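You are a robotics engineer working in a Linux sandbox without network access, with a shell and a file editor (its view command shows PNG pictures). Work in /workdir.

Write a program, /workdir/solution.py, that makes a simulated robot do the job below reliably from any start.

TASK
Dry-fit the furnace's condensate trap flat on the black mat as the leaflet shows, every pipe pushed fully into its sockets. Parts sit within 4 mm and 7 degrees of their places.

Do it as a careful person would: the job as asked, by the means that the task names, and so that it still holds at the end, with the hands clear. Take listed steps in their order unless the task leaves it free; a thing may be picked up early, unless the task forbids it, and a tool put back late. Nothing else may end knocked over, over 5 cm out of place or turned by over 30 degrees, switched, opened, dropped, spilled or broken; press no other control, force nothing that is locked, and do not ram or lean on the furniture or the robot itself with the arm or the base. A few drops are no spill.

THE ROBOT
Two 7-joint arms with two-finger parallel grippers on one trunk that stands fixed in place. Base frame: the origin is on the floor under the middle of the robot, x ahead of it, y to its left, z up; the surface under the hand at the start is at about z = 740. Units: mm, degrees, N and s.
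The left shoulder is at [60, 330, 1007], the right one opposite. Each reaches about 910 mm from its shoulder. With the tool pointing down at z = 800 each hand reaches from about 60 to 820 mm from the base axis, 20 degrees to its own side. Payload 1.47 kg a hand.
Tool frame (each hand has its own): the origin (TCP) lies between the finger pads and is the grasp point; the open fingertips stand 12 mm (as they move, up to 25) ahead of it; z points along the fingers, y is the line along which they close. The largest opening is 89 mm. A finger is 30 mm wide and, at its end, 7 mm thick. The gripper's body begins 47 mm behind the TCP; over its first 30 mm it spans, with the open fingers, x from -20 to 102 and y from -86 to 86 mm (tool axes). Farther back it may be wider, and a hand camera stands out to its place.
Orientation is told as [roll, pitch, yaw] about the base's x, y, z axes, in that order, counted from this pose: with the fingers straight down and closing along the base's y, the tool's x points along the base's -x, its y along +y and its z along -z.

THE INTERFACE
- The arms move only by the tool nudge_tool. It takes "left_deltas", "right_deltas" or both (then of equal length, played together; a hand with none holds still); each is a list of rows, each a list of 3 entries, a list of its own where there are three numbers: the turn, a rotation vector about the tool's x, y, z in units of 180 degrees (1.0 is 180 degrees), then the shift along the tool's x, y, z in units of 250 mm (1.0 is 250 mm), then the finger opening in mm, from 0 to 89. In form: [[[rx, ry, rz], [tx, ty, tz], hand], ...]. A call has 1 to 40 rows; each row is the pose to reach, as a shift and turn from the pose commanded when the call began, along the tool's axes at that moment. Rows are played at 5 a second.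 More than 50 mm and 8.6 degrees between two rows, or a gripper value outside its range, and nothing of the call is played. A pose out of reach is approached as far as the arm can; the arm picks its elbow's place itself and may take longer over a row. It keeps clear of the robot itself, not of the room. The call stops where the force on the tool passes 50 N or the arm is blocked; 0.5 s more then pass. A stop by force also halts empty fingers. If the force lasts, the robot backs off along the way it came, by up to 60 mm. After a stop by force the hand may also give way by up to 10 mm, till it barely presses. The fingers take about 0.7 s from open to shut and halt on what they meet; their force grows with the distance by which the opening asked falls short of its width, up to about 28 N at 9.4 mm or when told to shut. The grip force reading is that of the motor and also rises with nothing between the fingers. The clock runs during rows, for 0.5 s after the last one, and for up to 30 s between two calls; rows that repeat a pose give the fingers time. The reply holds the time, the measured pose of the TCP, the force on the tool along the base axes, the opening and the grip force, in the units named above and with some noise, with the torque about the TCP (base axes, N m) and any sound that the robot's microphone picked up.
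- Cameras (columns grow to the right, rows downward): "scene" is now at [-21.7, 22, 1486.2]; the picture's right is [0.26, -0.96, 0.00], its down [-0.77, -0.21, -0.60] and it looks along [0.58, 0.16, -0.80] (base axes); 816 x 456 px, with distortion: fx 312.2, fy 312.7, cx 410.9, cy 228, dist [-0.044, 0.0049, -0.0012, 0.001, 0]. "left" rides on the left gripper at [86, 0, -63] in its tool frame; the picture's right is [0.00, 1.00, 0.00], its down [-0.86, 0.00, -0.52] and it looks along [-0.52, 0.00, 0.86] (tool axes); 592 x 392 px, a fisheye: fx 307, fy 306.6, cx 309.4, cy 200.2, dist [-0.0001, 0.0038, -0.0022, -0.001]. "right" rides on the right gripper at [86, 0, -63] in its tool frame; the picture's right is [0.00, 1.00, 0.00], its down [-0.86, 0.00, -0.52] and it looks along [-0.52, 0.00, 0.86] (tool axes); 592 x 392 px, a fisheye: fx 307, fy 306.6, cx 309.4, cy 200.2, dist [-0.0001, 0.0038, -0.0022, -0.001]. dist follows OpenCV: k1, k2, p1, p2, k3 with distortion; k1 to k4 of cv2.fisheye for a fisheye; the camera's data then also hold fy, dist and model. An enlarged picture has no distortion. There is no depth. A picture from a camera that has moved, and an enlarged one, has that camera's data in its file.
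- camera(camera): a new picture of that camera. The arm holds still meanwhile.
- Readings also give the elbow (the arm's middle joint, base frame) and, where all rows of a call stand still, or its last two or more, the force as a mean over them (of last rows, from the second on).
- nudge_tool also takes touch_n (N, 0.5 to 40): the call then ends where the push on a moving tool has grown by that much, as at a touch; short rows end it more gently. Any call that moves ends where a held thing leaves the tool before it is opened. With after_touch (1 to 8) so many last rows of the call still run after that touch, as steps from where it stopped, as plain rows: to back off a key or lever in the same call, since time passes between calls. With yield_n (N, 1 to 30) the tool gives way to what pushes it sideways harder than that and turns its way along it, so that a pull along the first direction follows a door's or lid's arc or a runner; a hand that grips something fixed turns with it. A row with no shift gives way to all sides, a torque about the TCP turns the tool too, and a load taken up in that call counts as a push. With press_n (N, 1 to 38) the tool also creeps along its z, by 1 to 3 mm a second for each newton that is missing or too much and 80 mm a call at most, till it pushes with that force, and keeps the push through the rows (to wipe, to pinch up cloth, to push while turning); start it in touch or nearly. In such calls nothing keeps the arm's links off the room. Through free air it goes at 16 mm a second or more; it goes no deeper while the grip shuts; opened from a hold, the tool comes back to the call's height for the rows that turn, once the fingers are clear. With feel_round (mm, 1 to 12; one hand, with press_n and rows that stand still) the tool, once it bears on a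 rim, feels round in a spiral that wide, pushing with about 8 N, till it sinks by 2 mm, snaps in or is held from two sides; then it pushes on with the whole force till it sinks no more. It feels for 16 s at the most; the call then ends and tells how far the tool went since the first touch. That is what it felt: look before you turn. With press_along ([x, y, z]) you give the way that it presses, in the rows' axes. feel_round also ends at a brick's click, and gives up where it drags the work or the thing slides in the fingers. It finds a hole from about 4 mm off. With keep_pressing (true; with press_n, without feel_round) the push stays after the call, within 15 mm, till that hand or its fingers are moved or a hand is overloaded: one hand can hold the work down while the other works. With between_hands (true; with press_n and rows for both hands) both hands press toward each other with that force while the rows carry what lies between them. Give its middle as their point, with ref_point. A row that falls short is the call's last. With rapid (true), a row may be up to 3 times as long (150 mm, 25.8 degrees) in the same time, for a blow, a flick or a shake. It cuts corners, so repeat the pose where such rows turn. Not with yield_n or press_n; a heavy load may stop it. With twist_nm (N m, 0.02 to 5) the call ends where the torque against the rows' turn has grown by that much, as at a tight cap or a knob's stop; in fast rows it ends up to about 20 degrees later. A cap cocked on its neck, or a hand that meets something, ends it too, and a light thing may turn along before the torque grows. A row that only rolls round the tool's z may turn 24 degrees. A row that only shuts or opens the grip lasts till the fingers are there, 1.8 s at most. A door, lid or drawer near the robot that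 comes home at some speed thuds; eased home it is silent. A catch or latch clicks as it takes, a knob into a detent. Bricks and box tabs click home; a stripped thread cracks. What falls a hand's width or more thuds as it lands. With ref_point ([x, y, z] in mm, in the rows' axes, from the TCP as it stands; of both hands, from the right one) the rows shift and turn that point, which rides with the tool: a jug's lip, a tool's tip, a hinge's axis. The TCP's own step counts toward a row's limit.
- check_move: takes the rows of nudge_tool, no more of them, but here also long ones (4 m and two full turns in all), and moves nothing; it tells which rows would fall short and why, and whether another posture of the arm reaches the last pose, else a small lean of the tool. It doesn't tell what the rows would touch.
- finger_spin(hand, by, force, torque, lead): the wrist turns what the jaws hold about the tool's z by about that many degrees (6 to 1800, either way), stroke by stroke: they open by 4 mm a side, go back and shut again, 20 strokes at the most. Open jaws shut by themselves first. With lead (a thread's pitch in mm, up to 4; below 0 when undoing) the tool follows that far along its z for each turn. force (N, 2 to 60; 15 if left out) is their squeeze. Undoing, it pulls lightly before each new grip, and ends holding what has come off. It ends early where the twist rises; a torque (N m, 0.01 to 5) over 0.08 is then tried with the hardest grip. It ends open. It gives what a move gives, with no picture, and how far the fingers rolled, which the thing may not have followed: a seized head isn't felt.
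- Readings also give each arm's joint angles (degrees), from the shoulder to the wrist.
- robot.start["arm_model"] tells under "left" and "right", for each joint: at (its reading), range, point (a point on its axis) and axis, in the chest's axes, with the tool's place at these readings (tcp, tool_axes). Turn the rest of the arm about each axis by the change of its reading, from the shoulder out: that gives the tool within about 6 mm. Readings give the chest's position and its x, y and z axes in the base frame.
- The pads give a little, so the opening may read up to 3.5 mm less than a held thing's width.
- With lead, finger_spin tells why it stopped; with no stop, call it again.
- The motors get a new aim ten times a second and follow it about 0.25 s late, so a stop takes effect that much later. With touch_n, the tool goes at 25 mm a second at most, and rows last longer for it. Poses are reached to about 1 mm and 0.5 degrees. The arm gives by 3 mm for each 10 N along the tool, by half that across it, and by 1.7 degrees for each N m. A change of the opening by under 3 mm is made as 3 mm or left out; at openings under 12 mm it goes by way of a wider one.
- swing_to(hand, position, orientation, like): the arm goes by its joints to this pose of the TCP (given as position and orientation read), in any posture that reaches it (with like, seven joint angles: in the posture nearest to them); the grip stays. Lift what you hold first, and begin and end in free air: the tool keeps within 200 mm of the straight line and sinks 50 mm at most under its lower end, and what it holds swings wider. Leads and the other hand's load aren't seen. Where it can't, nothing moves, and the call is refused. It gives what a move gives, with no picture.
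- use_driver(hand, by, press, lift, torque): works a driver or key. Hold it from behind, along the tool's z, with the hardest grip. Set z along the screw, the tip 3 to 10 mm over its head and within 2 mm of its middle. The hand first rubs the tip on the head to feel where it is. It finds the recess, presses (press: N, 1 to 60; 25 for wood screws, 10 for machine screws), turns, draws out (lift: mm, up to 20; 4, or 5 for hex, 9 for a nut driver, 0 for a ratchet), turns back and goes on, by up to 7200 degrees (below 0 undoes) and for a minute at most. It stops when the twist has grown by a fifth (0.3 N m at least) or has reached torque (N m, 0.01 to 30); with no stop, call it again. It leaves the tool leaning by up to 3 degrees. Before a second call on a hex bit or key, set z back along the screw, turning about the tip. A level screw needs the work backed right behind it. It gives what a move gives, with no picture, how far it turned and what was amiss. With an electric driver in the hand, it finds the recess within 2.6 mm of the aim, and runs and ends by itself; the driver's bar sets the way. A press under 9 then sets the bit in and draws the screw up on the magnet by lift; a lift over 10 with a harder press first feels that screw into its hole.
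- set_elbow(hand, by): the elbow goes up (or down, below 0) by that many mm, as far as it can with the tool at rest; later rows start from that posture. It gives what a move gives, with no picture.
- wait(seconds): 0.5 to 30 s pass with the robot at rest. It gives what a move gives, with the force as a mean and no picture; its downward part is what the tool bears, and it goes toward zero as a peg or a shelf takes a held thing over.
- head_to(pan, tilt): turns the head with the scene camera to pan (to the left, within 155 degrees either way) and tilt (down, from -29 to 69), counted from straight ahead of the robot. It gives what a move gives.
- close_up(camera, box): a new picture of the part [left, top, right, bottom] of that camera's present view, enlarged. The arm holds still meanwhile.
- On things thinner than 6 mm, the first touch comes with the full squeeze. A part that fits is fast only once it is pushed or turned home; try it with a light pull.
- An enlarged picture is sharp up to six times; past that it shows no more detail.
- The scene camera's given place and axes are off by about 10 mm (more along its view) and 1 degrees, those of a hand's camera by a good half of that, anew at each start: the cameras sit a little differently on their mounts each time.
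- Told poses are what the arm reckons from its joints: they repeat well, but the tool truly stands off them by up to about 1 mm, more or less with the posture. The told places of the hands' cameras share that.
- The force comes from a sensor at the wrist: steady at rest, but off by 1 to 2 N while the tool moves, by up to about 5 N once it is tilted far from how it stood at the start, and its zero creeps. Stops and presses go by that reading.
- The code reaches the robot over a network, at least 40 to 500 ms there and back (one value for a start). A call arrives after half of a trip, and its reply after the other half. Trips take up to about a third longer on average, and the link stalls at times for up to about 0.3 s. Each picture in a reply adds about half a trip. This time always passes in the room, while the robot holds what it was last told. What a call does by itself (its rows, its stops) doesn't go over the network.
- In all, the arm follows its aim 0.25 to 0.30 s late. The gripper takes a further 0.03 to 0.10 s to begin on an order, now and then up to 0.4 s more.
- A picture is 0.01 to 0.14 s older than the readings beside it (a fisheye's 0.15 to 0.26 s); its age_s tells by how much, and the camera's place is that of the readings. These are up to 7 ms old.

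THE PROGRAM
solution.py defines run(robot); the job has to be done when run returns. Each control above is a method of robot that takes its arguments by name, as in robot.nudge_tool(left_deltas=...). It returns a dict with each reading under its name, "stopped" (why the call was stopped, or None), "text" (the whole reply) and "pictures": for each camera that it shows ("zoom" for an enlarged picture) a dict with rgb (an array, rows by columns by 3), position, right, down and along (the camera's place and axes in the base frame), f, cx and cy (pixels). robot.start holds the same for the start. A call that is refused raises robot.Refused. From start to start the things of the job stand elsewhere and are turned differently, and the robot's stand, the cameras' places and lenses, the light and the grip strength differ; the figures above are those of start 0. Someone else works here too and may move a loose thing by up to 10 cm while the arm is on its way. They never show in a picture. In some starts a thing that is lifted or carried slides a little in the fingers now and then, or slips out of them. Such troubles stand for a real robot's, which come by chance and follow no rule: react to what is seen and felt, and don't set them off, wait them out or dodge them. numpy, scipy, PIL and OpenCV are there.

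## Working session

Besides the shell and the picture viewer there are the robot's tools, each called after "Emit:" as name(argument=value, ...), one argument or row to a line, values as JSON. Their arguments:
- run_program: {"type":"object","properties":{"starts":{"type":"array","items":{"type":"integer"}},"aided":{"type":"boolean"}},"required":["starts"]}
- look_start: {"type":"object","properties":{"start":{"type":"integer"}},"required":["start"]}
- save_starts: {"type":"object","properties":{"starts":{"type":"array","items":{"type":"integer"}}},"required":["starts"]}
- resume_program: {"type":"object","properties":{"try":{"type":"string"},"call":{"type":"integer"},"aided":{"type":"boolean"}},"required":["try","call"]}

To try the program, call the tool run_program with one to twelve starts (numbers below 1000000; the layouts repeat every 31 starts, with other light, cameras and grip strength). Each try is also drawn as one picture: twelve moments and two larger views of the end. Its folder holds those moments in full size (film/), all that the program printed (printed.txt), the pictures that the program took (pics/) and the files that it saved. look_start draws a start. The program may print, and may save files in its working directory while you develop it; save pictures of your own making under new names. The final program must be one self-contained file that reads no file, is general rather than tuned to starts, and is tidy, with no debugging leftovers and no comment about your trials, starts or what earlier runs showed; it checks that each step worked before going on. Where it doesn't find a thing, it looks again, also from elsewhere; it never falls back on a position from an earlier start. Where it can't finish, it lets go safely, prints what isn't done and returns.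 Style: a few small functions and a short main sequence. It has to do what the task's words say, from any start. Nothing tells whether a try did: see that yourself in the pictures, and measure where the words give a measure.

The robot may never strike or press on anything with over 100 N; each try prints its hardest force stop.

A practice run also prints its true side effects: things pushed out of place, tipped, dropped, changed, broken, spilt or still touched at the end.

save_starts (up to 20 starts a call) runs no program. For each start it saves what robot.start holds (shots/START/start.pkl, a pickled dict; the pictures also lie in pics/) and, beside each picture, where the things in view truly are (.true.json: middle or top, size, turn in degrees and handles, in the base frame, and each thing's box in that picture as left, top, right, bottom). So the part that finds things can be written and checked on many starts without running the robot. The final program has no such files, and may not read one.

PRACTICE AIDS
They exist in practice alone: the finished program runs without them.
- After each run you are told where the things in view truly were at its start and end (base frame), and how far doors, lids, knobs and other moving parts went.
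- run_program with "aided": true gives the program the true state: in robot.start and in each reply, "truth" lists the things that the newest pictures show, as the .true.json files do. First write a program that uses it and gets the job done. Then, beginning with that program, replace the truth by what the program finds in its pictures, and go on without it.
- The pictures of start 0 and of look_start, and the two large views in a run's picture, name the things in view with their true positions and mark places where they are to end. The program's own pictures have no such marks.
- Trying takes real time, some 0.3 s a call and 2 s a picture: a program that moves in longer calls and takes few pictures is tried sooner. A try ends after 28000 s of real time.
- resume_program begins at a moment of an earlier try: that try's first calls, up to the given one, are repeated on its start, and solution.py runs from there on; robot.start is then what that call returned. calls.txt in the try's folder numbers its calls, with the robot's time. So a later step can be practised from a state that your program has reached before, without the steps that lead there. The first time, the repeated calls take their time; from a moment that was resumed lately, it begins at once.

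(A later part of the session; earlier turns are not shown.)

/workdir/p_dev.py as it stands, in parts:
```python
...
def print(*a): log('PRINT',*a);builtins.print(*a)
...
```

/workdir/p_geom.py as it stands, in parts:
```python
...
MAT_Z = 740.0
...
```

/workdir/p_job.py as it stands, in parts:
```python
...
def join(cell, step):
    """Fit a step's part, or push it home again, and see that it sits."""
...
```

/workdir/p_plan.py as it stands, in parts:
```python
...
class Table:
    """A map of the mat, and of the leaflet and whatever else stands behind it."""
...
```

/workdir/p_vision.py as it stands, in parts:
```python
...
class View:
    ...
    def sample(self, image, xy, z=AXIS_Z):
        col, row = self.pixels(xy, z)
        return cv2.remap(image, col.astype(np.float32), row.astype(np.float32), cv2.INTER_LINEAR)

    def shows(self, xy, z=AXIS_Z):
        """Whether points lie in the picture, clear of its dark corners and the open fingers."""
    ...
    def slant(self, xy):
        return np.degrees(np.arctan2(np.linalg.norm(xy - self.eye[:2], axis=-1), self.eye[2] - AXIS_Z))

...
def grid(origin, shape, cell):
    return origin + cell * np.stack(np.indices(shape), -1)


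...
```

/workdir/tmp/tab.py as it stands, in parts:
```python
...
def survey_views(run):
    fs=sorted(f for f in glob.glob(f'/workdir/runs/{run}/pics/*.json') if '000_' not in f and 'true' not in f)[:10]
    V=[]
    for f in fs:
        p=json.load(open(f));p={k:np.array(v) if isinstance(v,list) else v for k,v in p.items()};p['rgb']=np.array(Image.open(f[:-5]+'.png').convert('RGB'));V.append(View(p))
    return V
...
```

```bash
cd /workdir && cat p_job.py
```

```text
# ---------------------------------------------------------------- moving about and looking

LIFT = 45.0
CLEAR_Z = 812.0
CLOSE_UP, OVERVIEW = 180.0, 340.0
SURVEY = [((580, 430, 1120), 90, -20), ((580, 230, 1120), 90, -20), ((560, 280, 1080), 0, -15),
          ((580, 370, 1080), -90, -12), ((580, 90, 1120), -90, -20)]


class Cell:
    """The robot's hands, and what is known of the table, the loose parts and the trap."""

    def __init__(self, robot):
        readings = dict(robot.start)
        self.hands = [Hand(robot, readings, name) for name in ("left", "right")]
        self.table = None
        self.trap = None
        self.loose = []
        self.laid = {}  # the part of each step, once it lies in its seat or in front of it
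        self.todo = list(STEPS)

    def home(self):
        """Where the trap is built: as near as leaves room for the first elbow at the mat's edge."""
        return np.array([max(self.table.near_edge + 220, 520), 45, 0])

    def partner(self, hand):
        return self.hands[hand is self.hands[0]]

    def others(self, part):
        return [other for other in [*self.laid.values(), *self.loose] if other is not part]

    def note(self, views):
        """Bring the list of loose parts up to date with these pictures."""
        laid = list(self.laid.values())
        kept = disjoint([part for part in self.loose if not any(view.holds(part, 30) for view in views)], laid)
        seen = [part for view in views for part in detect(view, laid) if self.table.on_mat(part) > 0]
        self.loose = kept + disjoint(seen, laid + kept)

    def forget(self, step):
        """Take a step, and those that build on it, as not done."""
        self.laid.pop(step, None)
        self.todo = [other for other in STEPS if other == step or other in self.todo]
        for other in STEPS:
            if host_of(other) == step:
                self.forget(other)


def rise(hand):
    if hand.pose()[2] < CLEAR_Z - 6:
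        hand.move(raised(hand.pose(), CLEAR_Z - hand.pose()[2]), step=25)


def travel(cell, hand, goal, **options):
    """Go to a pose above the parts, round the leaflet if it is in the way."""
    rise(hand)
    start = hand.pose()
    for limit in (np.inf, *range(800, 399, -50)):
        route = [start, *(np.r_[min(pose[0], limit), pose[1:]] for pose in (start, goal)), goal]
        if all(cell.table.headroom(pose) > 4 for pose in hand.between(*route[1:3], 20)[:-1]):
            break
    stops = [pose for before, pose in zip(route, route[1:]) if not np.array_equal(before, pose)]
    hand.move(*stops or [goal], **options)


def beside(cell, hand, pose):
    """A pose to this hand's side of another, where it can turn without touching the other hand."""
    poses = [pose + (back, 120 * hand.side, 30, 0, 0) for back in (0, -40)]
    return min(poses, key=lambda pose: cell.table.strain(hand, pose))


def withdraw(cell, hand):
    rise(hand)
    if np.linalg.norm(hand.read("position") - cell.partner(hand).read("position")) < 340:
        hand.move(beside(cell, hand, hand.pose()))


def park(cell, hand):
    if np.linalg.norm(hand.read("position") - hand.rest[:3]) > 20:
        withdraw(cell, hand)
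        travel(cell, hand, hand.rest)


def lower(hand, pose):
    """Come down on a pose from above, slowly enough to stop at anything in the way."""
    hand.move(pose, touch_n=12)
    if hand.read("position")[2] - pose[2] > 4:
        raise Trouble(f"the {hand.name} hand met something on its way down")
    hand.trim(pose)


def look(cell, hand, spot, heading, height=CLOSE_UP, aside=25.0, swings=range(-165, 181, 15)):
    """A picture of a spot, from the camera's heading or the nearest to it that the arm can manage."""
    poses = [(abs(swing) / 3 + extra, camera_pose(np.r_[spot + aside * unit(heading + swing), AXIS_Z + height],
                                                  heading + swing, lean))
             for swing in swings for lean, extra in ((-15, 0), (-5, 10), (-25, 10))]
    cost, pose = min(((cost + cell.table.strain(hand, pose), pose) for cost, pose in poses), key=lambda way: way[0])
    if np.isinf(cost):
        raise Trouble(f"the {hand.name} hand cannot get a view")
    park(cell, cell.partner(hand))
    travel(cell, hand, pose, settle=5, opening=89)
    return hand.picture()


def overview(hand):
    views = []
    for (x, y, z), heading, lean in SURVEY:
        hand.move(camera_pose((x, y * hand.side, z), heading * hand.side, lean), settle=5, opening=89)
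        views.append(hand.picture())
    hand.move(hand.rest)
    return views


def survey(cell):
    """Map the table and the parts, and find how each hand's camera sits."""
    views = {hand: overview(hand) for hand in cell.hands}
    for hand in cell.hands:
        hand.mounting = calibrate(views[hand])
    every = [view for own in views.values() for view in own]
    cell.table = Table(every)
    cell.note(every)
    for hand in cell.hands:
        mark = min(cell.loose, key=lambda part: np.linalg.norm(part.pose[:2] - (500, 250 * hand.side)))
        views[hand] += [look(cell, hand, mark.pose[:2], heading) for heading in (90, 0, -90)]
        hand.mounting = calibrate(views[hand])


def search(cell):
    """Look over the whole mat again."""
    for hand in cell.hands:
        park(cell, hand)
    cell.note([view for hand in cell.hands for view in overview(hand)])


def examine(cell, hand, part, heading):
    """The part as it lies now, seen from close by."""
    for height in (CLOSE_UP, OVERVIEW, CLOSE_UP, OVERVIEW, CLOSE_UP):
        cell.note([look(cell, hand, part.pose[:2], heading, height)])
        same = [(np.linalg.norm(other.pose[:2] - part.pose[:2]), other) for other in cell.loose if other.kind == part.kind]
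        distance, nearest = min(same, key=lambda entry: entry[0], default=(np.inf, None))
        if distance < 40 and height == CLOSE_UP:
            return orient_cap(cell, hand, nearest) if part.kind == "cap" else nearest
        if height == OVERVIEW:
            if distance > 250:
                break
            part = nearest
    raise Trouble(f"the {part.kind} is not where it was")


def orient_cap(cell, hand, cap):
    """The cap's outline is much the same either way round, so look into one of its ends."""
    view = look(cell, hand, cap.pose[:2], cap.pose[2], 160, aside=125, swings=(0, 180, 20, -20, 160, 200))
    seen = refine(view, cap, cell.others(cap))
    mouth_faces_camera = (view.eye[:2] - cap.pose[:2]) @ unit(cap.pose[2]) < 0
    if faces_open_end(view, seen) != mouth_faces_camera:
        cap.pose[2] += 180
    return cap


# ---------------------------------------------------------------- fetching

def grasp(hand, width):
    hand.source = hand.pose()
    hand.set_opening(width - 12)
    if not hand.holds(width):
        raise Trouble(f"the {hand.name} hand did not get a grip")


def release(hand):
    hand.set_opening(min(hand.read("opening") + 13, 89))


def carry(cell, part, goal, way):
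    hand = way.hand
    park(cell, cell.partner(hand))
    travel(cell, hand, raised(way.pick, LIFT), opening=min(way.width + 12, 89))
    lower(hand, way.pick)
    grasp(hand, way.width)
    hand.move(raised(way.pick, LIFT), step=20)
    travel(cell, hand, raised(way.place, LIFT), step=35)
    lower(hand, raised(way.place, 0.5))
    if not hand.holds(way.width):
        raise Trouble(f"the {part.kind} slipped out")
    part.pose = goal.copy()
    release(hand)
    hand.move(raised(way.place, LIFT), step=25)


def route(cell, part, goals):
    """The next pose to lay the part at, and how: at a goal if possible, else on the way to one."""
    table, room = cell.table, cell.table.room(cell.others(part))
    for goal in goals:
        for way in carries(table, cell.hands, part, goal, room)[:1]:
            return goal, way, True
    for goal in goals[:1]:
        for stop in islice(free_poses(table, part, room, (part.pose[:2] + 2 * goal[:2]) / 3), 300):
            if carries(table, cell.hands, part.at(stop), goal, room):
                for way in carries(table, cell.hands, part, stop, room)[:1]:
                    return stop, way, False
    raise Trouble(f"no way to move the {part.kind}")


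def bring(cell, part, goals):
    """Lay the part at one of these poses."""
    for _ in range(3):
        _, way, _ = route(cell, part, goals)
        part = examine(cell, way.hand, part, way.pick[3])
        pose, way, arrived = route(cell, part, goals)
        carry(cell, part, pose, way)
        if arrived:
            return part
    raise Trouble(f"the {part.kind} did not get to its place")


def lane(trap, step):
    """Points that cover the space which a step needs for its part and the fingers."""
    rear = ends(step)[0] - STAGING_GAP - 30
    front = np.subtract(step.backstop, step.place[:2]) @ unit(step.push) + 55
    points = grid(np.array([rear, -55]), (int((front - rear) / 5), 23), 5).reshape(-1, 2)
    return transform(line_of(seated(trap, step), step), points)


def in_the_way(cell, step):
    points = lane(cell.trap, step)
    return [part for part in cell.loose if cell.table.room([part])(points) < 2]


def set_aside(cell, part):
    """Lay a part where none of the steps needs the space."""
    lanes = np.vstack([lane(cell.trap, step) for step in STEPS])
    room = cell.table.room(cell.others(part))
    poses = (pose for pose in free_poses(cell.table, part, room, part.pose[:2])
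             if np.linalg.norm(lanes - pose[:2], axis=1).min() > 75)
    bring(cell, part, list(islice(poses, 20)))


def stage(cell, step, gap):
    """Clear the step's lane and lay its part there, this far in front of its seat."""
    goal = seated(cell.trap, step, gap).pose
    for _ in range(8):
        blocking = in_the_way(cell, step)
        stock = [part for part in cell.loose if part.kind == step.kind]
        if not stock:
            raise Trouble(f"the {step.kind} is not to be seen")
        part = min(stock, key=lambda part: (part not in blocking, np.linalg.norm(part.pose[:2] - goal[:2])))
        blocking = [other for other in blocking if other is not part]
        if not blocking:
            return bring(cell, part, [goal])
        set_aside(cell, blocking[0])
    raise Trouble(f"no room for the {step.kind}")


# ---------------------------------------------------------------- measuring the trap

def joined(cell, trap):
    """The parts that have been joined, as they would lie in a true trap at this pose."""
    return [seated(trap, step) for step, part in cell.laid.items() if part.fitted]


def move_trap(cell, motion):
    cell.trap = compose(motion, cell.trap)
    cell.laid = {step: part.at(compose(motion, part.pose)) for step, part in cell.laid.items()}


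def find_trap(cell, view):
    """Find the joined parts anywhere in a picture; if they are not there, or the tee is alone, begin anew."""
    shape = [piece for part in joined(cell, np.zeros(3)) for piece in part.pieces()]
    fits = [(fit(view, joined(cell, pose)), pose) for pose in matches(top_view(view), shape, np.arange(0, 360, 6))]
    best, pose = max(fits, key=lambda entry: entry[0].support * entry[0].length, default=(Fit(None, 0, 0), None))
    if best.support > 0.7 and len(joined(cell, pose)) > 1:
        move_trap(cell, compose(compose(best.motion, pose), invert(cell.trap)))
    else:
        cell.forget(STEPS[0])


def locate(cell, view, step):
    """A step's part in a picture, sought along the line on which it leaves its host."""
    host, others = host_of(step), [part for other, part in cell.laid.items() if other != step]
    drift = cell.laid[host].pose - seated(cell.trap, host).pose if host else np.zeros(3)
    enclosed = any(host_of(other) == step and part.fitted for other, part in cell.laid.items())
    gaps = (0,) if host is None or enclosed and "pipe" in step.kind else range(0, 43, 7)
    return max((refine(view, seated(cell.trap + drift * (1, 1, 0), step, gap), others) for gap in gaps),
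               key=lambda part: part.merit)


def measure(cell, hand, spot, heading, height=CLOSE_UP, aside=25.0):
    """Find the trap as a whole, and then each of its parts that is in view."""
    view = look(cell, hand, spot, heading, height, aside)
    whole = fit(view, joined(cell, cell.trap), [part for part in cell.laid.values() if not part.fitted],
                (12, 8, 5, 3, 2, 1.5))
    if whole.support < 0.5:
        find_trap(cell, look(cell, hand, transform(cell.trap, TRAP_MIDDLE), heading, OVERVIEW))
        raise Trouble("the trap was not where it had been")
    move_trap(cell, whole.motion)
    for step in [step for step in STEPS if step in cell.laid and view.holds(cell.laid[step], 38)]:
        part = cell.laid[step] = locate(cell, view, step)
        if part.merit < 0 or (np.abs(offset(cell.trap, step, part)) > (48, 20, 15)).any():
            cell.forget(step)
            raise Trouble(f"the {step.kind} was not where it had been")
        part.fitted = offset(cell.trap, step, part)[0] < SOCKET_DEPTH - 4
    cell.note([view])


def measure_joint(cell, joint):
    """Measure with the pusher's camera; how far the step's part is out of its seat, aside and turned."""
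    step = joint.step
    rear, front = ends(step) + (-STAGING_GAP, 55)
    measure(cell, joint.pusher, on_line(cell.trap, step, (rear + front) / 2), cell.trap[2] + step.push + joint.flip,
            max(CLOSE_UP, 1.1 * (front - rear)))
    return offset(cell.trap, step, cell.laid[step])


def measure_hold(cell, joint):
    """The holder's poses at the backstop and on the pipe, as its own camera sees the trap."""
    step = joint.step
    spot = transform(cell.trap, step.backstop) - 45 * unit(cell.trap[2] + step.push)
    measure(cell, joint.holder, spot, cell.trap[2] + step.push + joint.hold_flip)
    return cell.trap, cell.laid[host_of(step)]


def crooked(cell):
    """Look at the whole trap from above; whether a part is more than a little off its place."""
    measure(cell, cell.hands[0], transform(cell.trap, TRAP_MIDDLE), 0, 300, 55)
    offsets = np.array([offset(cell.trap, step, part) for step, part in cell.laid.items()])
    return np.hypot(*offsets.T[:2]).max() > 2.5 or np.abs(offsets[:, 2]).max() > 4.5


# ---------------------------------------------------------------- joining

PUSH_N = 4.0
ENTERED_GAP = 8.0
WIGGLES = [(0, 0), (1.5, 0), (-1.5, 0), (0, 1.5), (3, 0), (-3, 0)]


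def come_in(cell, hand, pose, opening):
    """Come down on a pose next to the other hand, from this hand's own side."""
    travel(cell, hand, beside(cell, hand, raised(pose, LIFT)), opening=opening)
    hand.move(raised(pose, LIFT), settle=2)
    lower(hand, pose)


def back_up(cell, joint, trap):
    """Set the holder's fingers against the far end of the run; they stand apart at the tee's open socket."""
    come_in(cell, joint.holder, joint.backing(trap, 9), 14 if joint.step.backstop == STEPS[0].backstop else 0)
    joint.holder.move(joint.backing(trap), step=3, settle=2)
    joint.holder.trim(joint.backing(trap))


def lift_pipe(cell, joint, pipe):
    come_in(cell, joint.holder, joint.lifting(pipe), 2 * PIPE_R + 12)
    grasp(joint.holder, 2 * PIPE_R)
    joint.holder.move(joint.lifting(pipe, level=True), settle=2)
    joint.holder.trim(joint.lifting(pipe, level=True))


def aim(cell, joint, gap, aside=0.0, up=0.0):
    """The pusher's pose that holds its part at the socket's height, this far in front of the seat."""
    part = cell.laid[joint.step]
    pose = joint.grip(part.at(seated(cell.trap, joint.step, gap).pose))
    return raised(shifted(pose, aside * unit(cell.trap[2] + joint.step.push + 90)), AXIS_Z - part.height() + up)


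def enter(cell, joint):
    """Bring the pipe's end into the socket, trying a little to each side if it meets the rim."""
    step, pusher = joint.step, joint.pusher
    host, way = host_of(step), unit(cell.trap[2] + step.push)
    mouth = on_line(cell.trap, step, ends(step)[1] - SOCKET_DEPTH)
    seen = transform(compose(cell.laid[host].pose, invert(seated(cell.trap, host).pose)), mouth)
    astray = (seen - mouth) @ unit(bearing(way) + 90)
    for aside, up in WIGGLES:
        start, goal = (aim(cell, joint, gap, astray + aside, up) for gap in (STAGING_GAP - 3, ENTERED_GAP))
        pusher.move(start, step=4, settle=2)
        pusher.trim(start)
        pusher.move(goal, step=1.5, settle=1, touch_n=PUSH_N)
        if (goal - pusher.pose())[:2] @ way < 4:
            return
    pusher.move(start, step=4)
    raise Trouble(f"the {step.kind} caught on the rim")


def slide_in(cell, joint, held_trap, held_pipe):
    """Grip the step's part and slide it to the stop, while the other hand backs the trap."""
    step, pusher, holder, part = joint.step, joint.pusher, joint.holder, cell.laid[joint.step]
    width = 2 * KINDS[step.kind].radius
    travel(cell, pusher, raised(joint.grip(part), LIFT), opening=width + 12)
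    lower(pusher, joint.grip(part))
    grasp(pusher, width)
    if droops(step) and not part.fitted:
        lift_pipe(cell, joint, held_pipe)
        enter(cell, joint)
        release(holder)
        withdraw(cell, holder)
    back_up(cell, joint, held_trap)
    if not droops(step) and not part.fitted:
        enter(cell, joint)
    pusher.move(aim(cell, joint, -4), step=1.5, settle=2, touch_n=PUSH_N)
    release(pusher)
    cell.laid[step] = seated(cell.trap, step)
    holder.move(joint.backing(held_trap, 9), step=5)
    park(cell, holder)


def lay_first(cell, step):
    """Lay the grey tee where the trap is to be built."""
    cell.trap = cell.home()
    tee = examine(cell, cell.hands[0], stage(cell, step, 0), 90)
    if (np.abs(offset(cell.trap, step, tee)) > (6, 8, 3)).any():
        raise Trouble("the grey tee did not stay where it was laid")
    cell.loose.remove(tee)
    cell.trap = compose(tee.pose, invert(np.array(step.place, float)))
    cell.laid[step] = seated(cell.trap, step)


def join(cell, step):
    """Fit a step's part, or push it home again, and see that it sits."""
    joint = plan_joint(cell.table, cell.hands, cell.trap, step)
    if step not in cell.laid:
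        cell.laid[step] = stage(cell, step, STAGING_GAP)
        cell.loose.remove(cell.laid[step])
    for _ in range(3):
        held_trap, held_pipe = measure_hold(cell, joint)
        measure_joint(cell, joint)
        slide_in(cell, joint, held_trap, held_pipe)
        out, _, spin = measure_joint(cell, joint)
        if out < 2 and abs(spin) < 4.5:
            return
    raise Trouble(f"the {step.kind} does not go fully home")


def let_go(cell):
    """Put back whatever is carried, open both hands and take them away."""
    for hand in cell.hands:
        if hand.read("gripper_force") > 8 and hand.read("opening") > 20:
            if hand.pose()[2] > hand.source[2] + 8:
                travel(cell, hand, raised(hand.source, LIFT), step=35)
                hand.move(hand.source, touch_n=6)
            release(hand)
    for hand in cell.hands:
        park(cell, hand)


def build(cell):
    """Do the leaflet's steps in order; then push all the runs together again while the trap is crooked."""
    setbacks = rounds = 0
    while True:
        try:
            while cell.todo:
                step = cell.todo[0]
                (join if host_of(step) else lay_first)(cell, step)
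                cell.todo.remove(step)
            if not crooked(cell):
                return
            rounds += 1
            cell.todo = list(RUN_ENDS)
        except Trouble:
            setbacks += 1
            if setbacks > 3:
                raise
            let_go(cell)
            search(cell)
        if rounds > 2:
            raise Trouble("not every part sits true")


def run(robot):
    cell = Cell(robot)
    try:
        for hand in cell.hands:
            hand.swing_to_rest()
        survey(cell)
        build(cell)
    except (Trouble, robot.Refused) as trouble:
        print(f"Not done: {trouble}. Parts that are not fitted: {len(STEPS) - len(cell.laid)}.")
    let_go(cell)
```

```bash
cd /workdir && cat p_dev.py && cat build.sh && cat tmp/tab.py && cat tmp/mock.py && cat tmp/brief.sh && ls runs
```

```text
# ================= development shim (not part of the final program)
import builtins, pickle, traceback, time as _time
np.set_printoptions(precision=1,suppress=True,linewidth=200)
_log=open('log.txt','w');_calls=open('trace.txt','w');_S={'truth':{},'n':0,'t':0,'views':[],'last':None}
def log(*a): builtins.print(f"[{_S['n']} t{_S['t']:.0f}]",*a,file=_log);_log.flush()
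def print(*a): log('PRINT',*a);builtins.print(*a)
def _tpart(t):
    n=t['name'];c=np.array(t['centre'][:2]);y=t['yaw']
    if 'tee' in n: p=Part(n.split()[0]+' tee',np.r_[c-9.7*unit(y),y])
    elif 'elbow' in n: p=Part('elbow',np.r_[c-9.7*(unit(y)+unit(y+90)),y])
    elif 'pipe' in n: p=Part(n.split()[0]+' pipe',np.r_[c,y+90])
    elif 'cap' in n: p=Part('cap',np.r_[c,y+90])
    elif 'adapter' in n: p=Part('adapter',np.r_[c+10.5*unit(y),y+180])
    elif 'barb' in n: p=Part('barb',np.r_[c-12*unit(y),y])
    else: return None
    p.raw=t;return p
def _true(part):
    T=[p for p in map(_tpart,_S['last'] or []) if p and p.kind==part.kind]
    if not T: return '(no truth)'
    t=min(T,key=lambda t:np.linalg.norm(t.pose[:2]-part.pose[:2]));e=part.pose-t.pose;tw=KINDS[part.kind].twin;e[2]=(e[2]+tw/2)%tw-tw/2
    return f"err{e} z{t.raw['centre'][2]} tilt{t.raw['tilt']}"
class _Spy:
    def __init__(s,r): s.r=r;s.start=r.start;s.Refused=r.Refused
    def __getattr__(s,name):
        def call(**k):
            _S['n']+=1
            r=getattr(s.r,name)(**k)
            if 'time_s' in r: _S['t']=r['time_s']
            if r.get('truth') is not None and name in('camera','close_up'): _S['last']=r['truth']
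            if name=='nudge_tool':
                h='left' if 'left_deltas' in k else 'right';o='right' if h=='left' else 'left'
                builtins.print(_S['n'],r['time_s'],h[0],len(k[h+'_deltas']),r[h+'_position'],r[h+'_orientation'],'F',r[h+'_wrist_force'],'M',r[h+'_moment'],'o',r[h+'_opening'],r[h+'_gripper_force'],'|',r[o+'_position'],r[o+'_orientation'],r[o+'_wrist_force'],'q',np.round(r[h+'_joint angles']).astype(int).tolist(),file=_calls)
                ex=[l for l in r['text'].split('\n') if l and 'joints allow' not in l and not l.startswith(('time_s','left_','right_','chest','head','truth'))]
                if ex: log('  reply:',' / '.join(ex)[:260])
            else: builtins.print(_S['n'],name,file=_calls)
            _calls.flush();return r
        return call
def _wrap(name,after=None,before=None):
    f=globals()[name]
    def g(*a,**k):
        if before: before(*a,**k)
        try: r=f(*a,**k)
        except Trouble as t:
            if not getattr(t,'logged',0): log('TROUBLE in',name,t);t.logged=1
            raise
        if after: after(r,*a,**k)
        return r
    globals()[name]=g
def _errors(T,steps,trap):
    """true offsets (out, aside, spin) of the steps' parts from the best rigid fit, and the worst in the grey tee's frame"""
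    got={}
    for st in steps:
        w=seated(trap,st);C=[p for p in T if p.kind==st.kind and np.linalg.norm(p.pose[:2]-w.pose[:2])<45]
        if C:
            t=min(C,key=lambda t:np.linalg.norm(t.pose[:2]-w.pose[:2]));tw=KINDS[st.kind].twin
            t.pose[2]=w.pose[2]+(t.pose[2]-w.pose[2]+tw/2)%tw-tw/2;got[st]=t
    if not got: return 'no truth'
    near={st:t for st,t in got.items() if offset(trap,st,t)[0]<12} or got
    f=lambda tr:np.concatenate([offset(tr,st,t)*(1,1,0.3) for st,t in near.items()])
    best=least_squares(f,trap).x
    out=' '.join('%d:%.1f,%.1f,%.0f'%(STEPS.index(st),*offset(best,st,t))+('z%d'%t.raw['centre'][2] if 'pipe' in st.kind or t.raw['centre'][2]!=757 else '') for st,t in got.items())
    w=max(np.hypot(*offset(best,st,t)[:2]) for st,t in near.items())
    g=''
    if STEPS[0] in got:
        tg=compose(got[STEPS[0]].pose,invert(np.array(STEPS[0].place,float)));g=' G-frame %.1f'%max(np.hypot(*offset(tg,st,t)[:2]) for st,t in near.items())
    return f'worst {w:.1f}{g} frame err {trap-best} | {out}'
def _seen(v,cell,*a,**k):
    _S['views'].append(dict(n=_S['n'],picture=v.picture,mounting=a[0].mounting,truth=_S['last'],trap=cell.trap,laid=[(STEPS.index(s),p.pose,p.fitted) for s,p in cell.laid.items()],loose=[(p.kind,p.pose) for p in cell.loose]))
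    _S['view']=v
def _measured(r,c,h,*a):
    v=_S['view'];st=[s for s in STEPS if s in c.laid and v.holds(c.laid[s],38)]
    log('  measure',h.name[0],'trap',c.trap,'|',' '.join('%d:%.1f,%.1f,%.1f'%(STEPS.index(s),*offset(c.trap,s,c.laid[s]))+('(s%.2f)'%c.laid[s].support if c.laid[s].support<0.85 else '') for s in st))
    if _S['last']: log('     TRUE',_errors([p for p in map(_tpart,_S['last']) if p],[s for s in STEPS if s in c.laid],c.trap))
_wrap('look',_seen)
_wrap('survey',lambda r,c:log('survey edge',c.table.near_edge,len(c.loose),'parts',[h.mounting for h in c.hands]))
_wrap('examine',lambda p,c,h,*a:log(' examine',h.name[0],p.kind,p.pose,'s%.2f'%p.support,_true(p)))
_wrap('carry',None,lambda c,p,g,w:log(' carry',w.hand.name[0],p.kind,'w',w.width,w.pick,'->',w.place))
_wrap('join',None,lambda c,s:log('STEP',STEPS.index(s),s.kind))
_wrap('lay_first',None,lambda c,s:log('STEP 0'))
_wrap('search',lambda r,c:log(' found',len(c.loose),'loose',len(c.laid),'laid'),lambda c,*a:log('SEARCH',a))
_wrap('plan_joint',lambda j,*a:log(' joint',j.pusher.name[0],j[3:]))
_wrap('measure',_measured)
_wrap('crooked',lambda r,c:log('INSPECT crooked',r))
for _n in('enter','slide_in','stage','back_up','lift_pipe','find_trap'): _wrap(_n,(lambda n:lambda r,c,j,*a:log(' ',n,'ok'))(_n))
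_run=run
def run(robot):
    try: _run(_Spy(robot))
    except Exception: log(traceback.format_exc());raise
    finally: pickle.dump(_S['views'],open('views.pkl','wb'));log('END')
#!/bin/sh
cd /workdir; cat p_geom.py p_vision.py p_arm.py p_plan.py p_job.py > solution.py
[ "$1" = dev ] && cat p_dev.py >> solution.py
[ -n "$2" ] && cat "$2" >> solution.py
python3 -m py_compile solution.py && wc -l solution.py
import sys,json,glob,pickle,numpy as np,re
src=open('/workdir/solution.py').read()
exec(src[:src.index('# ================= development')] if '# ================= development' in src else src)
from PIL import Image
def survey_views(run):
    fs=sorted(f for f in glob.glob(f'/workdir/runs/{run}/pics/*.json') if '000_' not in f and 'true' not in f)[:10]
    V=[]
    for f in fs:
        p=json.load(open(f));p={k:np.array(v) if isinstance(v,list) else v for k,v in p.items()};p['rgb']=np.array(Image.open(f[:-5]+'.png').convert('RGB'));V.append(View(p))
    return V
if __name__=='__main__':
    V=survey_views(sys.argv[1]);xy=grid(Table.ORIGIN,Table.SHAPE,Table.CELL);ims=[]
    for v in V:
        im=v.sample(v.rgb,xy,MAT_Z)*v.shows(xy,MAT_Z)[...,None];ims.append(cv2.resize(np.uint8(np.clip(im*1.6,0,255))[::-1,::-1],(320,170),interpolation=cv2.INTER_AREA))
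    t=Table(V);print(t.near_edge)
    ims.append(cv2.resize(np.repeat(np.uint8(t.from_edge>0)[::-1,::-1,None]*255,3,2),(320,170)));ims.append(ims[0]*0)
    Image.fromarray(np.vstack([np.hstack(ims[i:i+3]) for i in range(0,12,3)])).save('/workdir/tmp/m.png')
"""offline mock: python3 mock.py SEED [trouble probability]; logs in tmp/mock/SEED"""
import sys,os,pickle,numpy as np,cv2
seed=int(sys.argv[1]);PT=float(sys.argv[2]) if len(sys.argv)>2 else 0
os.makedirs(f'/workdir/tmp/mock/{seed}',exist_ok=True);os.chdir(f'/workdir/tmp/mock/{seed}')
exec(compile(open('/workdir/solution.py').read(),'/workdir/solution.py','exec'))
rng=np.random.default_rng(seed)
COL={'white':(225,225,220),'grey':(130,130,130),'orange':(220,120,60),'red':(225,225,220),'blue':(225,225,220)}
class Mock:
    class Refused(Exception): pass
    def __init__(s):
        s.edge=rng.uniform(280,430);s.foot=np.array([s.edge+rng.uniform(345,480),rng.uniform(-100,260),rng.uniform(-20,20)])
        s.parts=[];s.t=0
        for st in STEPS:
            for _ in range(9999):
                y=rng.uniform(130,560) if 'pipe' in st.kind else rng.uniform(-475,250)
                far=230 if st.kind in('long pipe','medium pipe') else 420
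                p=Part(st.kind,np.array([s.edge+rng.uniform(55,far),y,rng.uniform(-180,180)]));P=np.vstack(p.pieces())
                if P[:,0].min()>s.edge+12 and s.leaf(P).min()>25 and min(np.hypot(p.pose[0]-60,p.pose[1]-330*k) for k in(1,-1))<805 and all(s.dist(p,o)>22 for o in s.parts): break
            s.parts.append(p);p.group=[p];p.inside=False
        s.H={h:dict(p=np.array([400.,300*k,1000]),R=tool_axes([0,0,0,0,0]),o=89.,held=None,F=np.zeros(3),m=np.r_[rng.normal(0,4,2),rng.normal(0,6),rng.normal(0,.4,3)]) for h,k in(('left',1),('right',-1))}
        s.start=s.reply()
    def dense(s,p):
        out=[]
        for q in p.pieces():
            c=cv2.convexHull(q[:,:2].astype(np.float32))[:,0];c=np.vstack([c,c[:1]]);e=np.r_[0,np.cumsum(np.linalg.norm(np.diff(c,axis=0),axis=1))];a=np.arange(0,e[-1],1.)
            out.append(np.c_[np.interp(a,e,c[:,0]),np.interp(a,e,c[:,1])])
        return np.vstack(out)
    def dist(s,a,b):
        if np.linalg.norm(a.pose[:2]-b.pose[:2])>200: return 99
        return np.linalg.norm(s.dense(a)[::3,None]-s.dense(b)[::3],axis=2).min() if not overlap(a,b) else 0
    def leaf(s,P):
        q=transform(invert(s.foot),P);d=-q[:,0]+0.5*(P[:,2]-740);return np.where(P[:,2]>1010,99,np.maximum(d,np.abs(q[:,1])-210))
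    def reply(s,stopped=None):
        r={'time_s':round(s.t,1),'stopped':stopped,'text':stopped or ''}
        for h,H in s.H.items():
            r.update({h+'_position':H['p'].round(1).tolist(),h+'_orientation':Rotation.from_matrix(H['R']@DOWN).as_euler('xyz',degrees=True).round(1).tolist(),h+'_wrist_force':H['F'].round(1).tolist(),h+'_moment':[0,0,0],h+'_opening':round(H['o'],1),h+'_gripper_force':28 if H['held'] else 0,h+'_joint angles':[0]})
        return r
    def swing_to(s,hand,position,orientation,like=None):
        s.H[hand].update(p=np.array(position,float),R=turn('xyz',orientation)@DOWN);s.t+=3;return s.reply()
    def wait(s,seconds): s.t+=seconds;return s.reply()
    def flat(s,H): return np.r_[H['p'][:2],bearing(H['R'][:,1])+90]
    def shove(s,p,D):
        for q in p.group: q.pose=compose(D,q.pose)
    def stop(s,q,O):
        if O['p'][2]>790 or q is O['held'] or q is s.parts[0] or 'long' in q.kind and O['o']>20 or 'medium' in q.kind and O['o']>20: return
        trap=compose(s.parts[0].pose,invert(np.array(STEPS[0].place,float)))
        for st in STEPS:
            if st.kind==q.kind:
                o=offset(trap,st,q)
                if -8<o[0]<0 and abs(o[1])<5: q.pose=q.pose+np.r_[o[0]*unit(trap[2]+st.push),0]
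    def nudge_tool(s,touch_n=None,**k):
        h=list(k)[0].split('_')[0];rows=k[h+'_deltas'];H=s.H[h];O=s.H['left' if h=='right' else 'right'];p0,R0=H['p'].copy(),H['R'].copy();assert 1<=len(rows)<=40;s.t+=0.7
        for r,t,o in rows:
            assert 0<=o<=89;R=R0@Rotation.from_rotvec(np.array(r)*np.pi).as_matrix();p=p0+R0@np.array(t)*250
            assert np.linalg.norm(p-H['p'])<50.5 and Rotation.from_matrix(H['R'].T@R).magnitude()<np.radians(8.7),'row too long'
            a=s.flat(H);s.t+=0.2 if not touch_n else max(.2,np.linalg.norm(p-H['p'])/25);z0=H['p'][2];H['p'],H['R']=p,R;b=s.flat(H)
            B=p+BODY@R.T;hand=Hand(None,s.reply(),h);ps=hand.pose()
            if s.leaf(B).min()<0: log('MOCK leaflet hit',h,ps)
            if hand.slack(ps)<0 or abs(hand.twist(ps))>165: log('MOCK out of reach',h,ps)
            if np.linalg.norm(B[:,None]-(O['p']+BODY@O['R'].T),axis=2).min()<6 or np.linalg.norm(p-O['p'])<72: log('MOCK hands close',h,ps)
            if H['held'] and o<H['o']:
                s.shove(H['held'],compose(b,invert(a)));s.stop(H['held'],O)
                if p[2]>800 and rng.random()<PT/25:
                    q=H['held'];q.pose=q.pose+np.r_[rng.normal(0,15,2),rng.normal(0,20)];H['held']=None;H['o']=o;s.free(q);log('MOCK slip out',q.kind);return s.reply('the held thing left the tool')
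                continue
            if H['held']: s.free(H['held'],False)
            H['held']=None;low=p[2]<790
            if z0>850>=p[2] and rng.random()<PT/2:
                q=min(s.parts,key=lambda q:np.linalg.norm(q.pose[:2]-p[:2]))
                if len(q.group)==1 and all(s.dist(q,u)>1 for u in s.parts if u is not q): q.pose=q.pose+np.r_[rng.uniform(30,100)*unit(rng.uniform(0,360)),rng.normal(0,20)];s.free(q);log('MOCK moved',q.kind)
            spot=p[:2]-R[:2,2]*(p[2]-755)/R[2,2];loc=invert(np.r_[spot,b[2]])
            for q in sorted(s.parts,key=lambda q:np.linalg.norm(q.pose[:2]-spot)) if low else ():
                P=transform(loc,s.dense(q));P=P[np.abs(P[:,0])<14]
                if not len(P): continue
                lo,hi=P[:,1].min(),P[:,1].max()
                if touch_n and z0>=790 and ((np.abs(P[:,1])>H['o']/2)&(np.abs(P[:,1])<H['o']/2+7)).any():
                    H['p'][2]=797;log('MOCK landed on',q.kind);return s.reply('touch')
                if o<hi-lo and -H['o']/2-1<lo and hi<H['o']/2+1 and hi-lo>15 and o<H['o']:
                    H['held']=q;H['o']=hi-lo-1;s.shove(q,np.r_[-(lo+hi)/2*unit(b[2]+90),0]);break
            if not H['held']: H['o']=o
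            H['F']=np.zeros(3)
        return s.reply()
    def free(s,q,fix=True):
        for _ in range(200 if fix else 0):
            P=np.vstack(q.pieces())
            if P[:,0].min()>s.edge+8 and s.leaf(P).min()>15 and all(s.dist(q,u)>1 for u in s.parts if u is not q): return
            q.pose=q.pose+np.r_[rng.normal(0,8,2)+0.03*(np.array([s.edge+200,0])-q.pose[:2]),0]
    def camera(s,camera):
        H=s.H[camera];R=H['R'];s.t+=.4
        pic=dict(position=H['p']+R@CAMERA,right=R@[0,1,0],down=R@[-.857,0,-.515],along=R@[-.515,0,.857],f=307,fy=306.6,cx=309.4,cy=200.2,dist=[0,0,0,0],rgb=np.zeros((392,592,3),np.uint8))
        v=View(pic,H['m']);im=np.full((392*2,592*2,3),(150,130,100),np.uint8)
        def poly(P,col):
            c,r=v.pixels(v.flatten(P,740),740);cv2.fillPoly(im,[np.round((np.c_[c,r]*2+.5)*16).astype(np.int32)],col,cv2.LINE_AA,4)
        def loop(C): return np.vstack([np.linspace(a,b,60) for a,b in zip(C,np.roll(C,-1,0))])
        poly(loop(np.array([(s.edge,-600,740),(1100,-600,740),(1100,720,740),(s.edge,720,740)],float)),(55,55,56))
        top=min(265,v.eye[2]-740-30);poly(loop(transform(s.foot,[(0,-210,740),(0,210,740),(top/2,210,740+top),(top/2,-210,740+top)])),(200,200,200))
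        T=[]
        for q in sorted(s.parts,key=lambda q:-v.slant(q.pose[:2])):
            k=KINDS[q.kind];q.fitted=any(overlap(q,u) for u in s.parts if u is not q)
            if v.slant(q.pose[:2])>65: continue
            for P,col in [(P,COL[k.colour]) for P in q.pieces()]+([(transform(q.pose,barrel(0,-7,7,13))+(0,0,q.height()),{'red':(200,85,78),'blue':(80,110,190)}[k.colour])] if k.colour in('red','blue') else []):
                c=hull(v,P)[0];c=loop(c)[::12];poly(np.c_[c,np.full(len(c),AXIS_Z)],col)
            T.append(q)
        pic['rgb']=np.clip(cv2.resize(im,(592,392),interpolation=cv2.INTER_AREA)+rng.normal(0,2,(392,592,3)),0,255).astype(np.uint8);s.view=v
        return {'pictures':{camera:pic},'truth':T,'text':''}
robot=Mock()
def _tpart(q): p=q.at(q.pose);p.raw={'centre':[0,0,757],'tilt':0};return p
def faces_open_end(view,cap):
    t=[q for q in robot.parts if q.kind=='cap'][0];return (view.eye[:2]-t.pose[:2])@unit(t.pose[2])<0
run(robot)
G=robot.parts[0];trap=compose(G.pose,invert(np.array(STEPS[0].place,float)));E=[]
for st in STEPS:
    w=seated(trap,st);q=min((q for q in robot.parts if q.kind==st.kind),key=lambda q:np.linalg.norm(q.pose[:2]-w.pose[:2]));tw=KINDS[q.kind].twin
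    E.append(np.linalg.norm(q.pose[:2]-w.pose[:2])<3 and abs((q.pose[2]-w.pose[2]+tw/2)%tw-tw/2)<7)
L=open('log.txt').read()
builtins.print('MOCK',seed,'OK' if all(E) else 'FAIL',sum(E),'t%.0f'%robot.t,'edge %.0f'%robot.edge,robot.foot,{k:L.count(k) for k in('leaflet hit','out of reach','hands close','landed','slip out','moved','TROUBLE','SEARCH',' carry') if k in L})
#!/bin/sh
# brief log of a run: only the measurement after each slide
grep -v "examine\|carry\|stage ok\|back_up ok\|lift_pipe ok" $1/log.txt | sed 's/: the force on the tool changed.*//; s/reply: stopped in //' | awk '/TRUE/{ if (prev ~ /slide_in|INSP/) print substr($0,1,'${2:-70}'); prev=""; next } /measure/{ if (prev ~ /slide_in/) print; next } /slide_in/{prev=$0; next} /row [0-9]+ \((left|right) hand\)$/{printf "%s ", $4; next} /STEP/{printf "%s", $0; next} {print; prev=$0}' | cut -c1-250
002_start1
003_start0
004_start2
005_start2
006_start2
007_start2
008_start2
009_start0
009_start1
009_start12
009_start3
009_start5
009_start9
010_start1
010_start12
010_start13
010_start14
010_start2
010_start4
010_start7
010_start8
011_start14
011_start4
012_start14
012_start4
013_start4
014_start4
015_start4
016_start2
017_start2
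018_start2
019_start2
020_start1
020_start2
020_start4
020_start7
```

View /workdir/tmp/m.png

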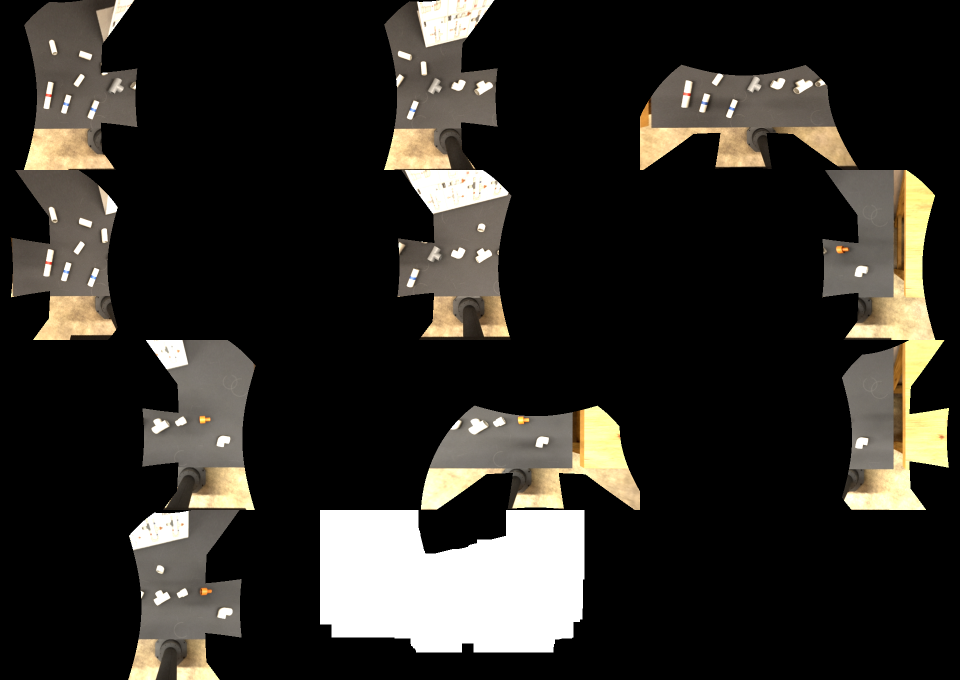

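```bash
cd /workdir && cat > tmp/edge.py <<'EOF'
import sys
sys.path.insert(0,'/workdir/tmp')
from tab import *
import matplotlib
matplotlib.use('Agg')
import matplotlib.pyplot as plt
runs=[r.split('/')[-1] for r in sorted(glob.glob('/workdir/runs/009_*')+glob.glob('/workdir/runs/010_*')+glob.glob('/workdir/runs/020_*'))]
fig,ax=plt.subplots(3,6,figsize=(15,7));ax=ax.ravel()
xy=grid(Table.ORIGIN,Table.SHAPE,Table.CELL)
for a,run in zip(ax,runs):
    V=survey_views(run)
    ok=np.zeros(Table.SHAPE);n=np.zeros(Table.SHAPE)
    for v in V:
        light, shown = v.sample(v.light, xy, MAT_Z), v.shows(xy, MAT_Z)
        level = np.percentile(light[shown & (v.slant(xy) < 35)], 35)
        ok+=shown*(light<1.5*level);n+=shown
    mid=np.abs(xy[0,:,1])<450
    share=ok[:,mid].sum(1)/np.maximum(n[:,mid].sum(1),1)
    g=gaussian_filter1d(share,2,order=1)[:120]
    e=xy[np.argmax(g),0,0]
    a.plot(xy[:140,0,0],share[:140]);a.axvline(e,color='r');a.set_title(f'{run} {e} old {Table(V).near_edge}',fontsize=9)
plt.tight_layout();plt.savefig('/workdir/tmp/m.png',dpi=70)
EOF
OMP_NUM_THREADS=1 python3 tmp/edge.py
```

```text
Traceback (most recent call last):
  File "/workdir/tmp/edge.py", line 4, in <module>
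    import matplotlib
ModuleNotFoundError: No module named 'matplotlib'
```

```bash
cd /workdir && cat > tmp/edge.py <<'EOF'
import sys
sys.path.insert(0,'/workdir/tmp')
from tab import *
runs=[r.split('/')[-1] for r in sorted(glob.glob('/workdir/runs/009_*')+glob.glob('/workdir/runs/010_*')+glob.glob('/workdir/runs/020_*'))]
xy=grid(Table.ORIGIN,Table.SHAPE,Table.CELL)
for run in runs:
    V=survey_views(run)
    ok=np.zeros(Table.SHAPE);n=np.zeros(Table.SHAPE)
    for v in V:
        light, shown = v.sample(v.light, xy, MAT_Z), v.shows(xy, MAT_Z)
        level = np.percentile(light[shown & (v.slant(xy) < 35)], 35)
        ok+=shown*(light<1.5*level);n+=shown
    mid=np.abs(xy[0,:,1])<450
    share=ok[:,mid].sum(1)/np.maximum(n[:,mid].sum(1),1)
    g=gaussian_filter1d(share,2,order=1)[:120]
    k=np.argmax(g);e=xy[k,0,0];g2=g.copy();g2[max(k-8,0):k+8]=0
    print(run,'edge',e,'old',Table(V).near_edge,'peak %.3f second %.3f'%(g[k],g2.max()),' '.join('%d'%(s*99) for s in share[0:120:6]))
EOF
OMP_NUM_THREADS=1 python3 tmp/edge.py
```

```text
Traceback (most recent call last):
  File "/workdir/tmp/edge.py", line 10, in <module>
    light, shown = v.sample(v.light, xy, MAT_Z), v.shows(xy, MAT_Z)
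                   ~~~~~~~~^^^^^^^^^^^^^^^^^^^^
  File "<string>", line 166, in sample
  File "<string>", line 161, in pixels
KeyError: 'dist'
```

```bash
cd /workdir && ls runs/009_start0/pics | head -30; ls runs/010_start1/pics | head -40; ls runs/010_start1; cat runs/009_start0/pics/$(ls runs/009_start0/pics | grep json | sed -n 5p)
```

```text
000_left.json
000_left.png
000_right.json
000_right.png
000_scene.json
000_scene.png
005_left.json
005_left.png
007_left.json
007_left.png
010_left.json
010_left.png
013_left.json
013_left.png
015_left.json
015_left.png
018_left.json
018_left.png
019_zoom.json
019_zoom.png
021_left.json
021_left.png
024_left.json
024_left.png
028_right.json
028_right.png
030_right.json
030_right.png
033_right.json
033_right.png
000_left.json
000_left.png
000_right.json
000_right.png
000_scene.json
000_scene.png
007_left.json
007_left.png
009_left.json
009_left.png
011_left.json
011_left.png
015_left.json
015_left.png
017_left.json
017_left.png
020_left.json
020_left.png
024_left.json
024_left.png
027_left.json
027_left.png
029_left.json
029_left.png
035_right.json
035_right.png
037_right.json
037_right.png
039_right.json
039_right.png
043_right.json
043_right.png
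045_right.json
045_right.png
048_right.json
048_right.png
052_right.json
052_right.png
055_right.json
055_right.png
calls.txt
film
film.png
log.pkl
log.txt
pics
printed.txt
solution.py
{"position": [578.2, 129.5, 1120.0], "right": [-0.002, -1.0, -0.0017], "down": [-0.9882, 0.0017, 0.153], "along": [-0.153, 0.002, -0.9882], "f": 307.0, "cx": 309.4, "cy": 200.2, "fy": 306.6, "dist": [-0.0001, 0.0038, -0.0022, -0.001], "model": "fisheye", "age_s": 0.196}
```

```bash
cd /workdir && sed -i "s/if '000_' not in f and 'true' not in f)\[:10\]/if '000_' not in f and 'true' not in f and 'zoom' not in f and 'scene' not in f)[:(10 if run>'02' else 16)]/" tmp/tab.py && OMP_NUM_THREADS=1 python3 tmp/edge.py
```

```text
009_start0 edge 327.5 old 325.0 peak 0.099 second 0.018 61 37 31 28 27 26 30 59 98 97 95 91 83 80 79 88 94 90 89 89
009_start1 edge 327.5 old 287.5 peak 0.069 second 0.025 63 38 33 30 29 38 52 59 97 94 92 89 89 92 89 83 83 82 86 83
009_start12 edge 427.5 old 425.0 peak 0.102 second 0.010 75 59 43 42 33 34 39 40 40 39 37 36 31 19 64 96 97 96 96 93
009_start3 edge 430.0 old 430.0 peak 0.098 second 0.009 69 51 43 36 35 25 30 34 35 34 33 32 26 18 57 97 96 95 96 94
009_start5 edge 277.5 old 255.0 peak 0.072 second 0.013 69 39 35 36 70 98 98 97 97 93 86 82 81 84 85 93 91 92 89 84
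009_start9 edge 427.5 old 427.5 peak 0.104 second 0.009 83 53 41 34 28 26 31 35 36 35 34 31 26 16 68 97 98 96 88 86
010_start1 edge 325.0 old 320.0 peak 0.077 second 0.035 63 15 15 14 15 17 38 67 98 95 92 88 88 91 89 81 81 86 89 85
010_start12 edge 427.5 old 420.0 peak 0.086 second 0.018 60 36 16 16 15 19 28 35 38 39 39 40 42 43 79 99 96 95 95 91
010_start13 edge 327.5 old 327.5 peak 0.069 second 0.032 77 53 26 17 14 17 22 42 76 94 95 93 92 92 93 94 89 82 79 80
010_start14 edge 280.0 old 275.0 peak 0.087 second 0.012 75 18 17 14 52 93 90 90 86 86 83 84 87 88 85 84 80 82 89 93
010_start2 edge 330.0 old 330.0 peak 0.115 second 0.018 92 17 17 14 15 15 26 41 99 99 99 92 90 90 90 87 84 80 76 74
010_start4 edge 335.0 old 317.5 peak 0.064 second 0.032 69 21 17 17 15 18 25 60 98 98 98 98 98 96 93 94 94 95 92 89
010_start7 edge 430.0 old 425.0 peak 0.091 second 0.028 94 40 21 20 19 20 35 39 40 42 43 44 44 43 69 99 99 97 95 94
010_start8 edge 325.0 old 317.5 peak 0.076 second 0.021 57 22 18 18 20 15 27 58 91 98 94 94 93 90 90 85 82 81 88 91
020_start1 edge 325.0 old 317.5 peak 0.076 second 0.035 53 14 14 13 14 17 40 65 99 94 92 89 89 92 88 82 82 87 89 85
020_start2 edge 330.0 old 327.5 peak 0.111 second 0.020 97 14 14 13 14 14 26 44 99 99 99 92 91 91 91 87 83 80 76 75
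020_start4 edge 322.5 old 317.5 peak 0.071 second 0.023 62 17 14 13 14 16 24 62 98 98 98 98 98 96 93 94 95 95 94 89
020_start7 edge 427.5 old 357.5 peak 0.078 second 0.033 82 35 13 13 14 21 38 42 44 45 46 47 45 44 73 99 99 98 95 95
```

```bash
cd /workdir && for r in 020_start1 020_start4; do echo $r; head -3 runs/$r/trace.txt | cut -c1-60; grep -E "^[0-9]+ [0-9.]+ l [0-9]+ \[3[78][0-9.]+, 4[12][0-9.]+, (99|100)" runs/$r/trace.txt | sed 's/.*q //' | awk 'NR%3==1' | tr '\n' ' ' | cut -c1-700; echo; grep -E "^[0-9]+ [0-9.]+ r [0-9]+ \[3[78][0-9.]+, -4[12][0-9.]+, (99|100)" runs/$r/trace.txt | sed 's/.*q //' | awk 'NR%3==1'| tr '\n' ' '| cut -c1-700; echo; done; grep -n "swing" runs/020_start1/calls.txt | head; sed -n 1,4p runs/020_start1/calls.txt | cut -c1-300
```

```text
020_start1
1 swing_to
2 swing_to
3 10.9 l 18 [580.0, 372.0, 1031.1] [0.0, 19.9, -89.7] F [0.1
[-10, -28, -5, 138, -2, 70, -13] [-16, -28, 0, 138, 0, 70, -16] [-118, 60, 127, 134, -44, 92, 27] [-118, 61, 127, 134, -44, 92, 27] [-104, 78, 127, 132, -54, 107, 38] [-98, 84, 129, 131, -58, 114, 42] [-86, 97, 135, 130, -64, 128, 49] [-96, 86, 130, 131, -58, 116, 44] [-32, -29, 13, 138, 7, 71, -22] 

[-9, -28, -6, 138, -3, 70, -14] [24, -34, -32, 137, -18, 73, 1] [22, -33, -31, 137, -17, 73, 0] [-23, -29, 6, 138, 4, 70, -19] [-144, 40, 139, 137, -25, 76, 9] [-52, -33, 30, 137, 16, 73, -31] [-48, -32, 27, 137, 14, 72, -29] [19, -32, -28, 137, -16, 73, -1] 

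020_start4
1 swing_to
2 swing_to
3 11.2 l 18 [580.0, 370.6, 1031.6] [0.1, 20.0, -90.1] F [-0.
[-11, -28, -4, 138, -2, 70, -14] [-20, -28, 3, 138, 2, 70, -17] [-20, -28, 4, 138, 2, 70, -18] [43, -45, -46, 136, -31, 80, 14] [42, -43, -45, 136, -29, 79, 12] [34, -39, -40, 137, -24, 76, 7] [29, -36, -36, 138, -21, 74, 4] [26, -35, -34, 137, -19, 74, 3] [36, -39, -41, 136, -25, 77, 8] 

[-9, -28, -6, 138, -3, 71, -14] [65, -64, -53, 134, -46, 95, 30] [68, -68, -53, 133, -49, 98, 32] [69, -69, -54, 133, -49, 98, 32] [-11, -28, -4, 138, -2, 70, -14] [-12, -28, -3, 138, -2, 70, -14] [-31, -29, 12, 138, 6, 70, -22] [35, -38, -40, 136, -24, 76, 7] [33, -38, -39, 137, -24, 76, 7] 

1:1 3.4 s swing_to
2:2 6.6 s swing_to
1 3.4 s swing_to
2 6.6 s swing_to
3 10.9 s nudge_tool
4 11.1 s camera
```

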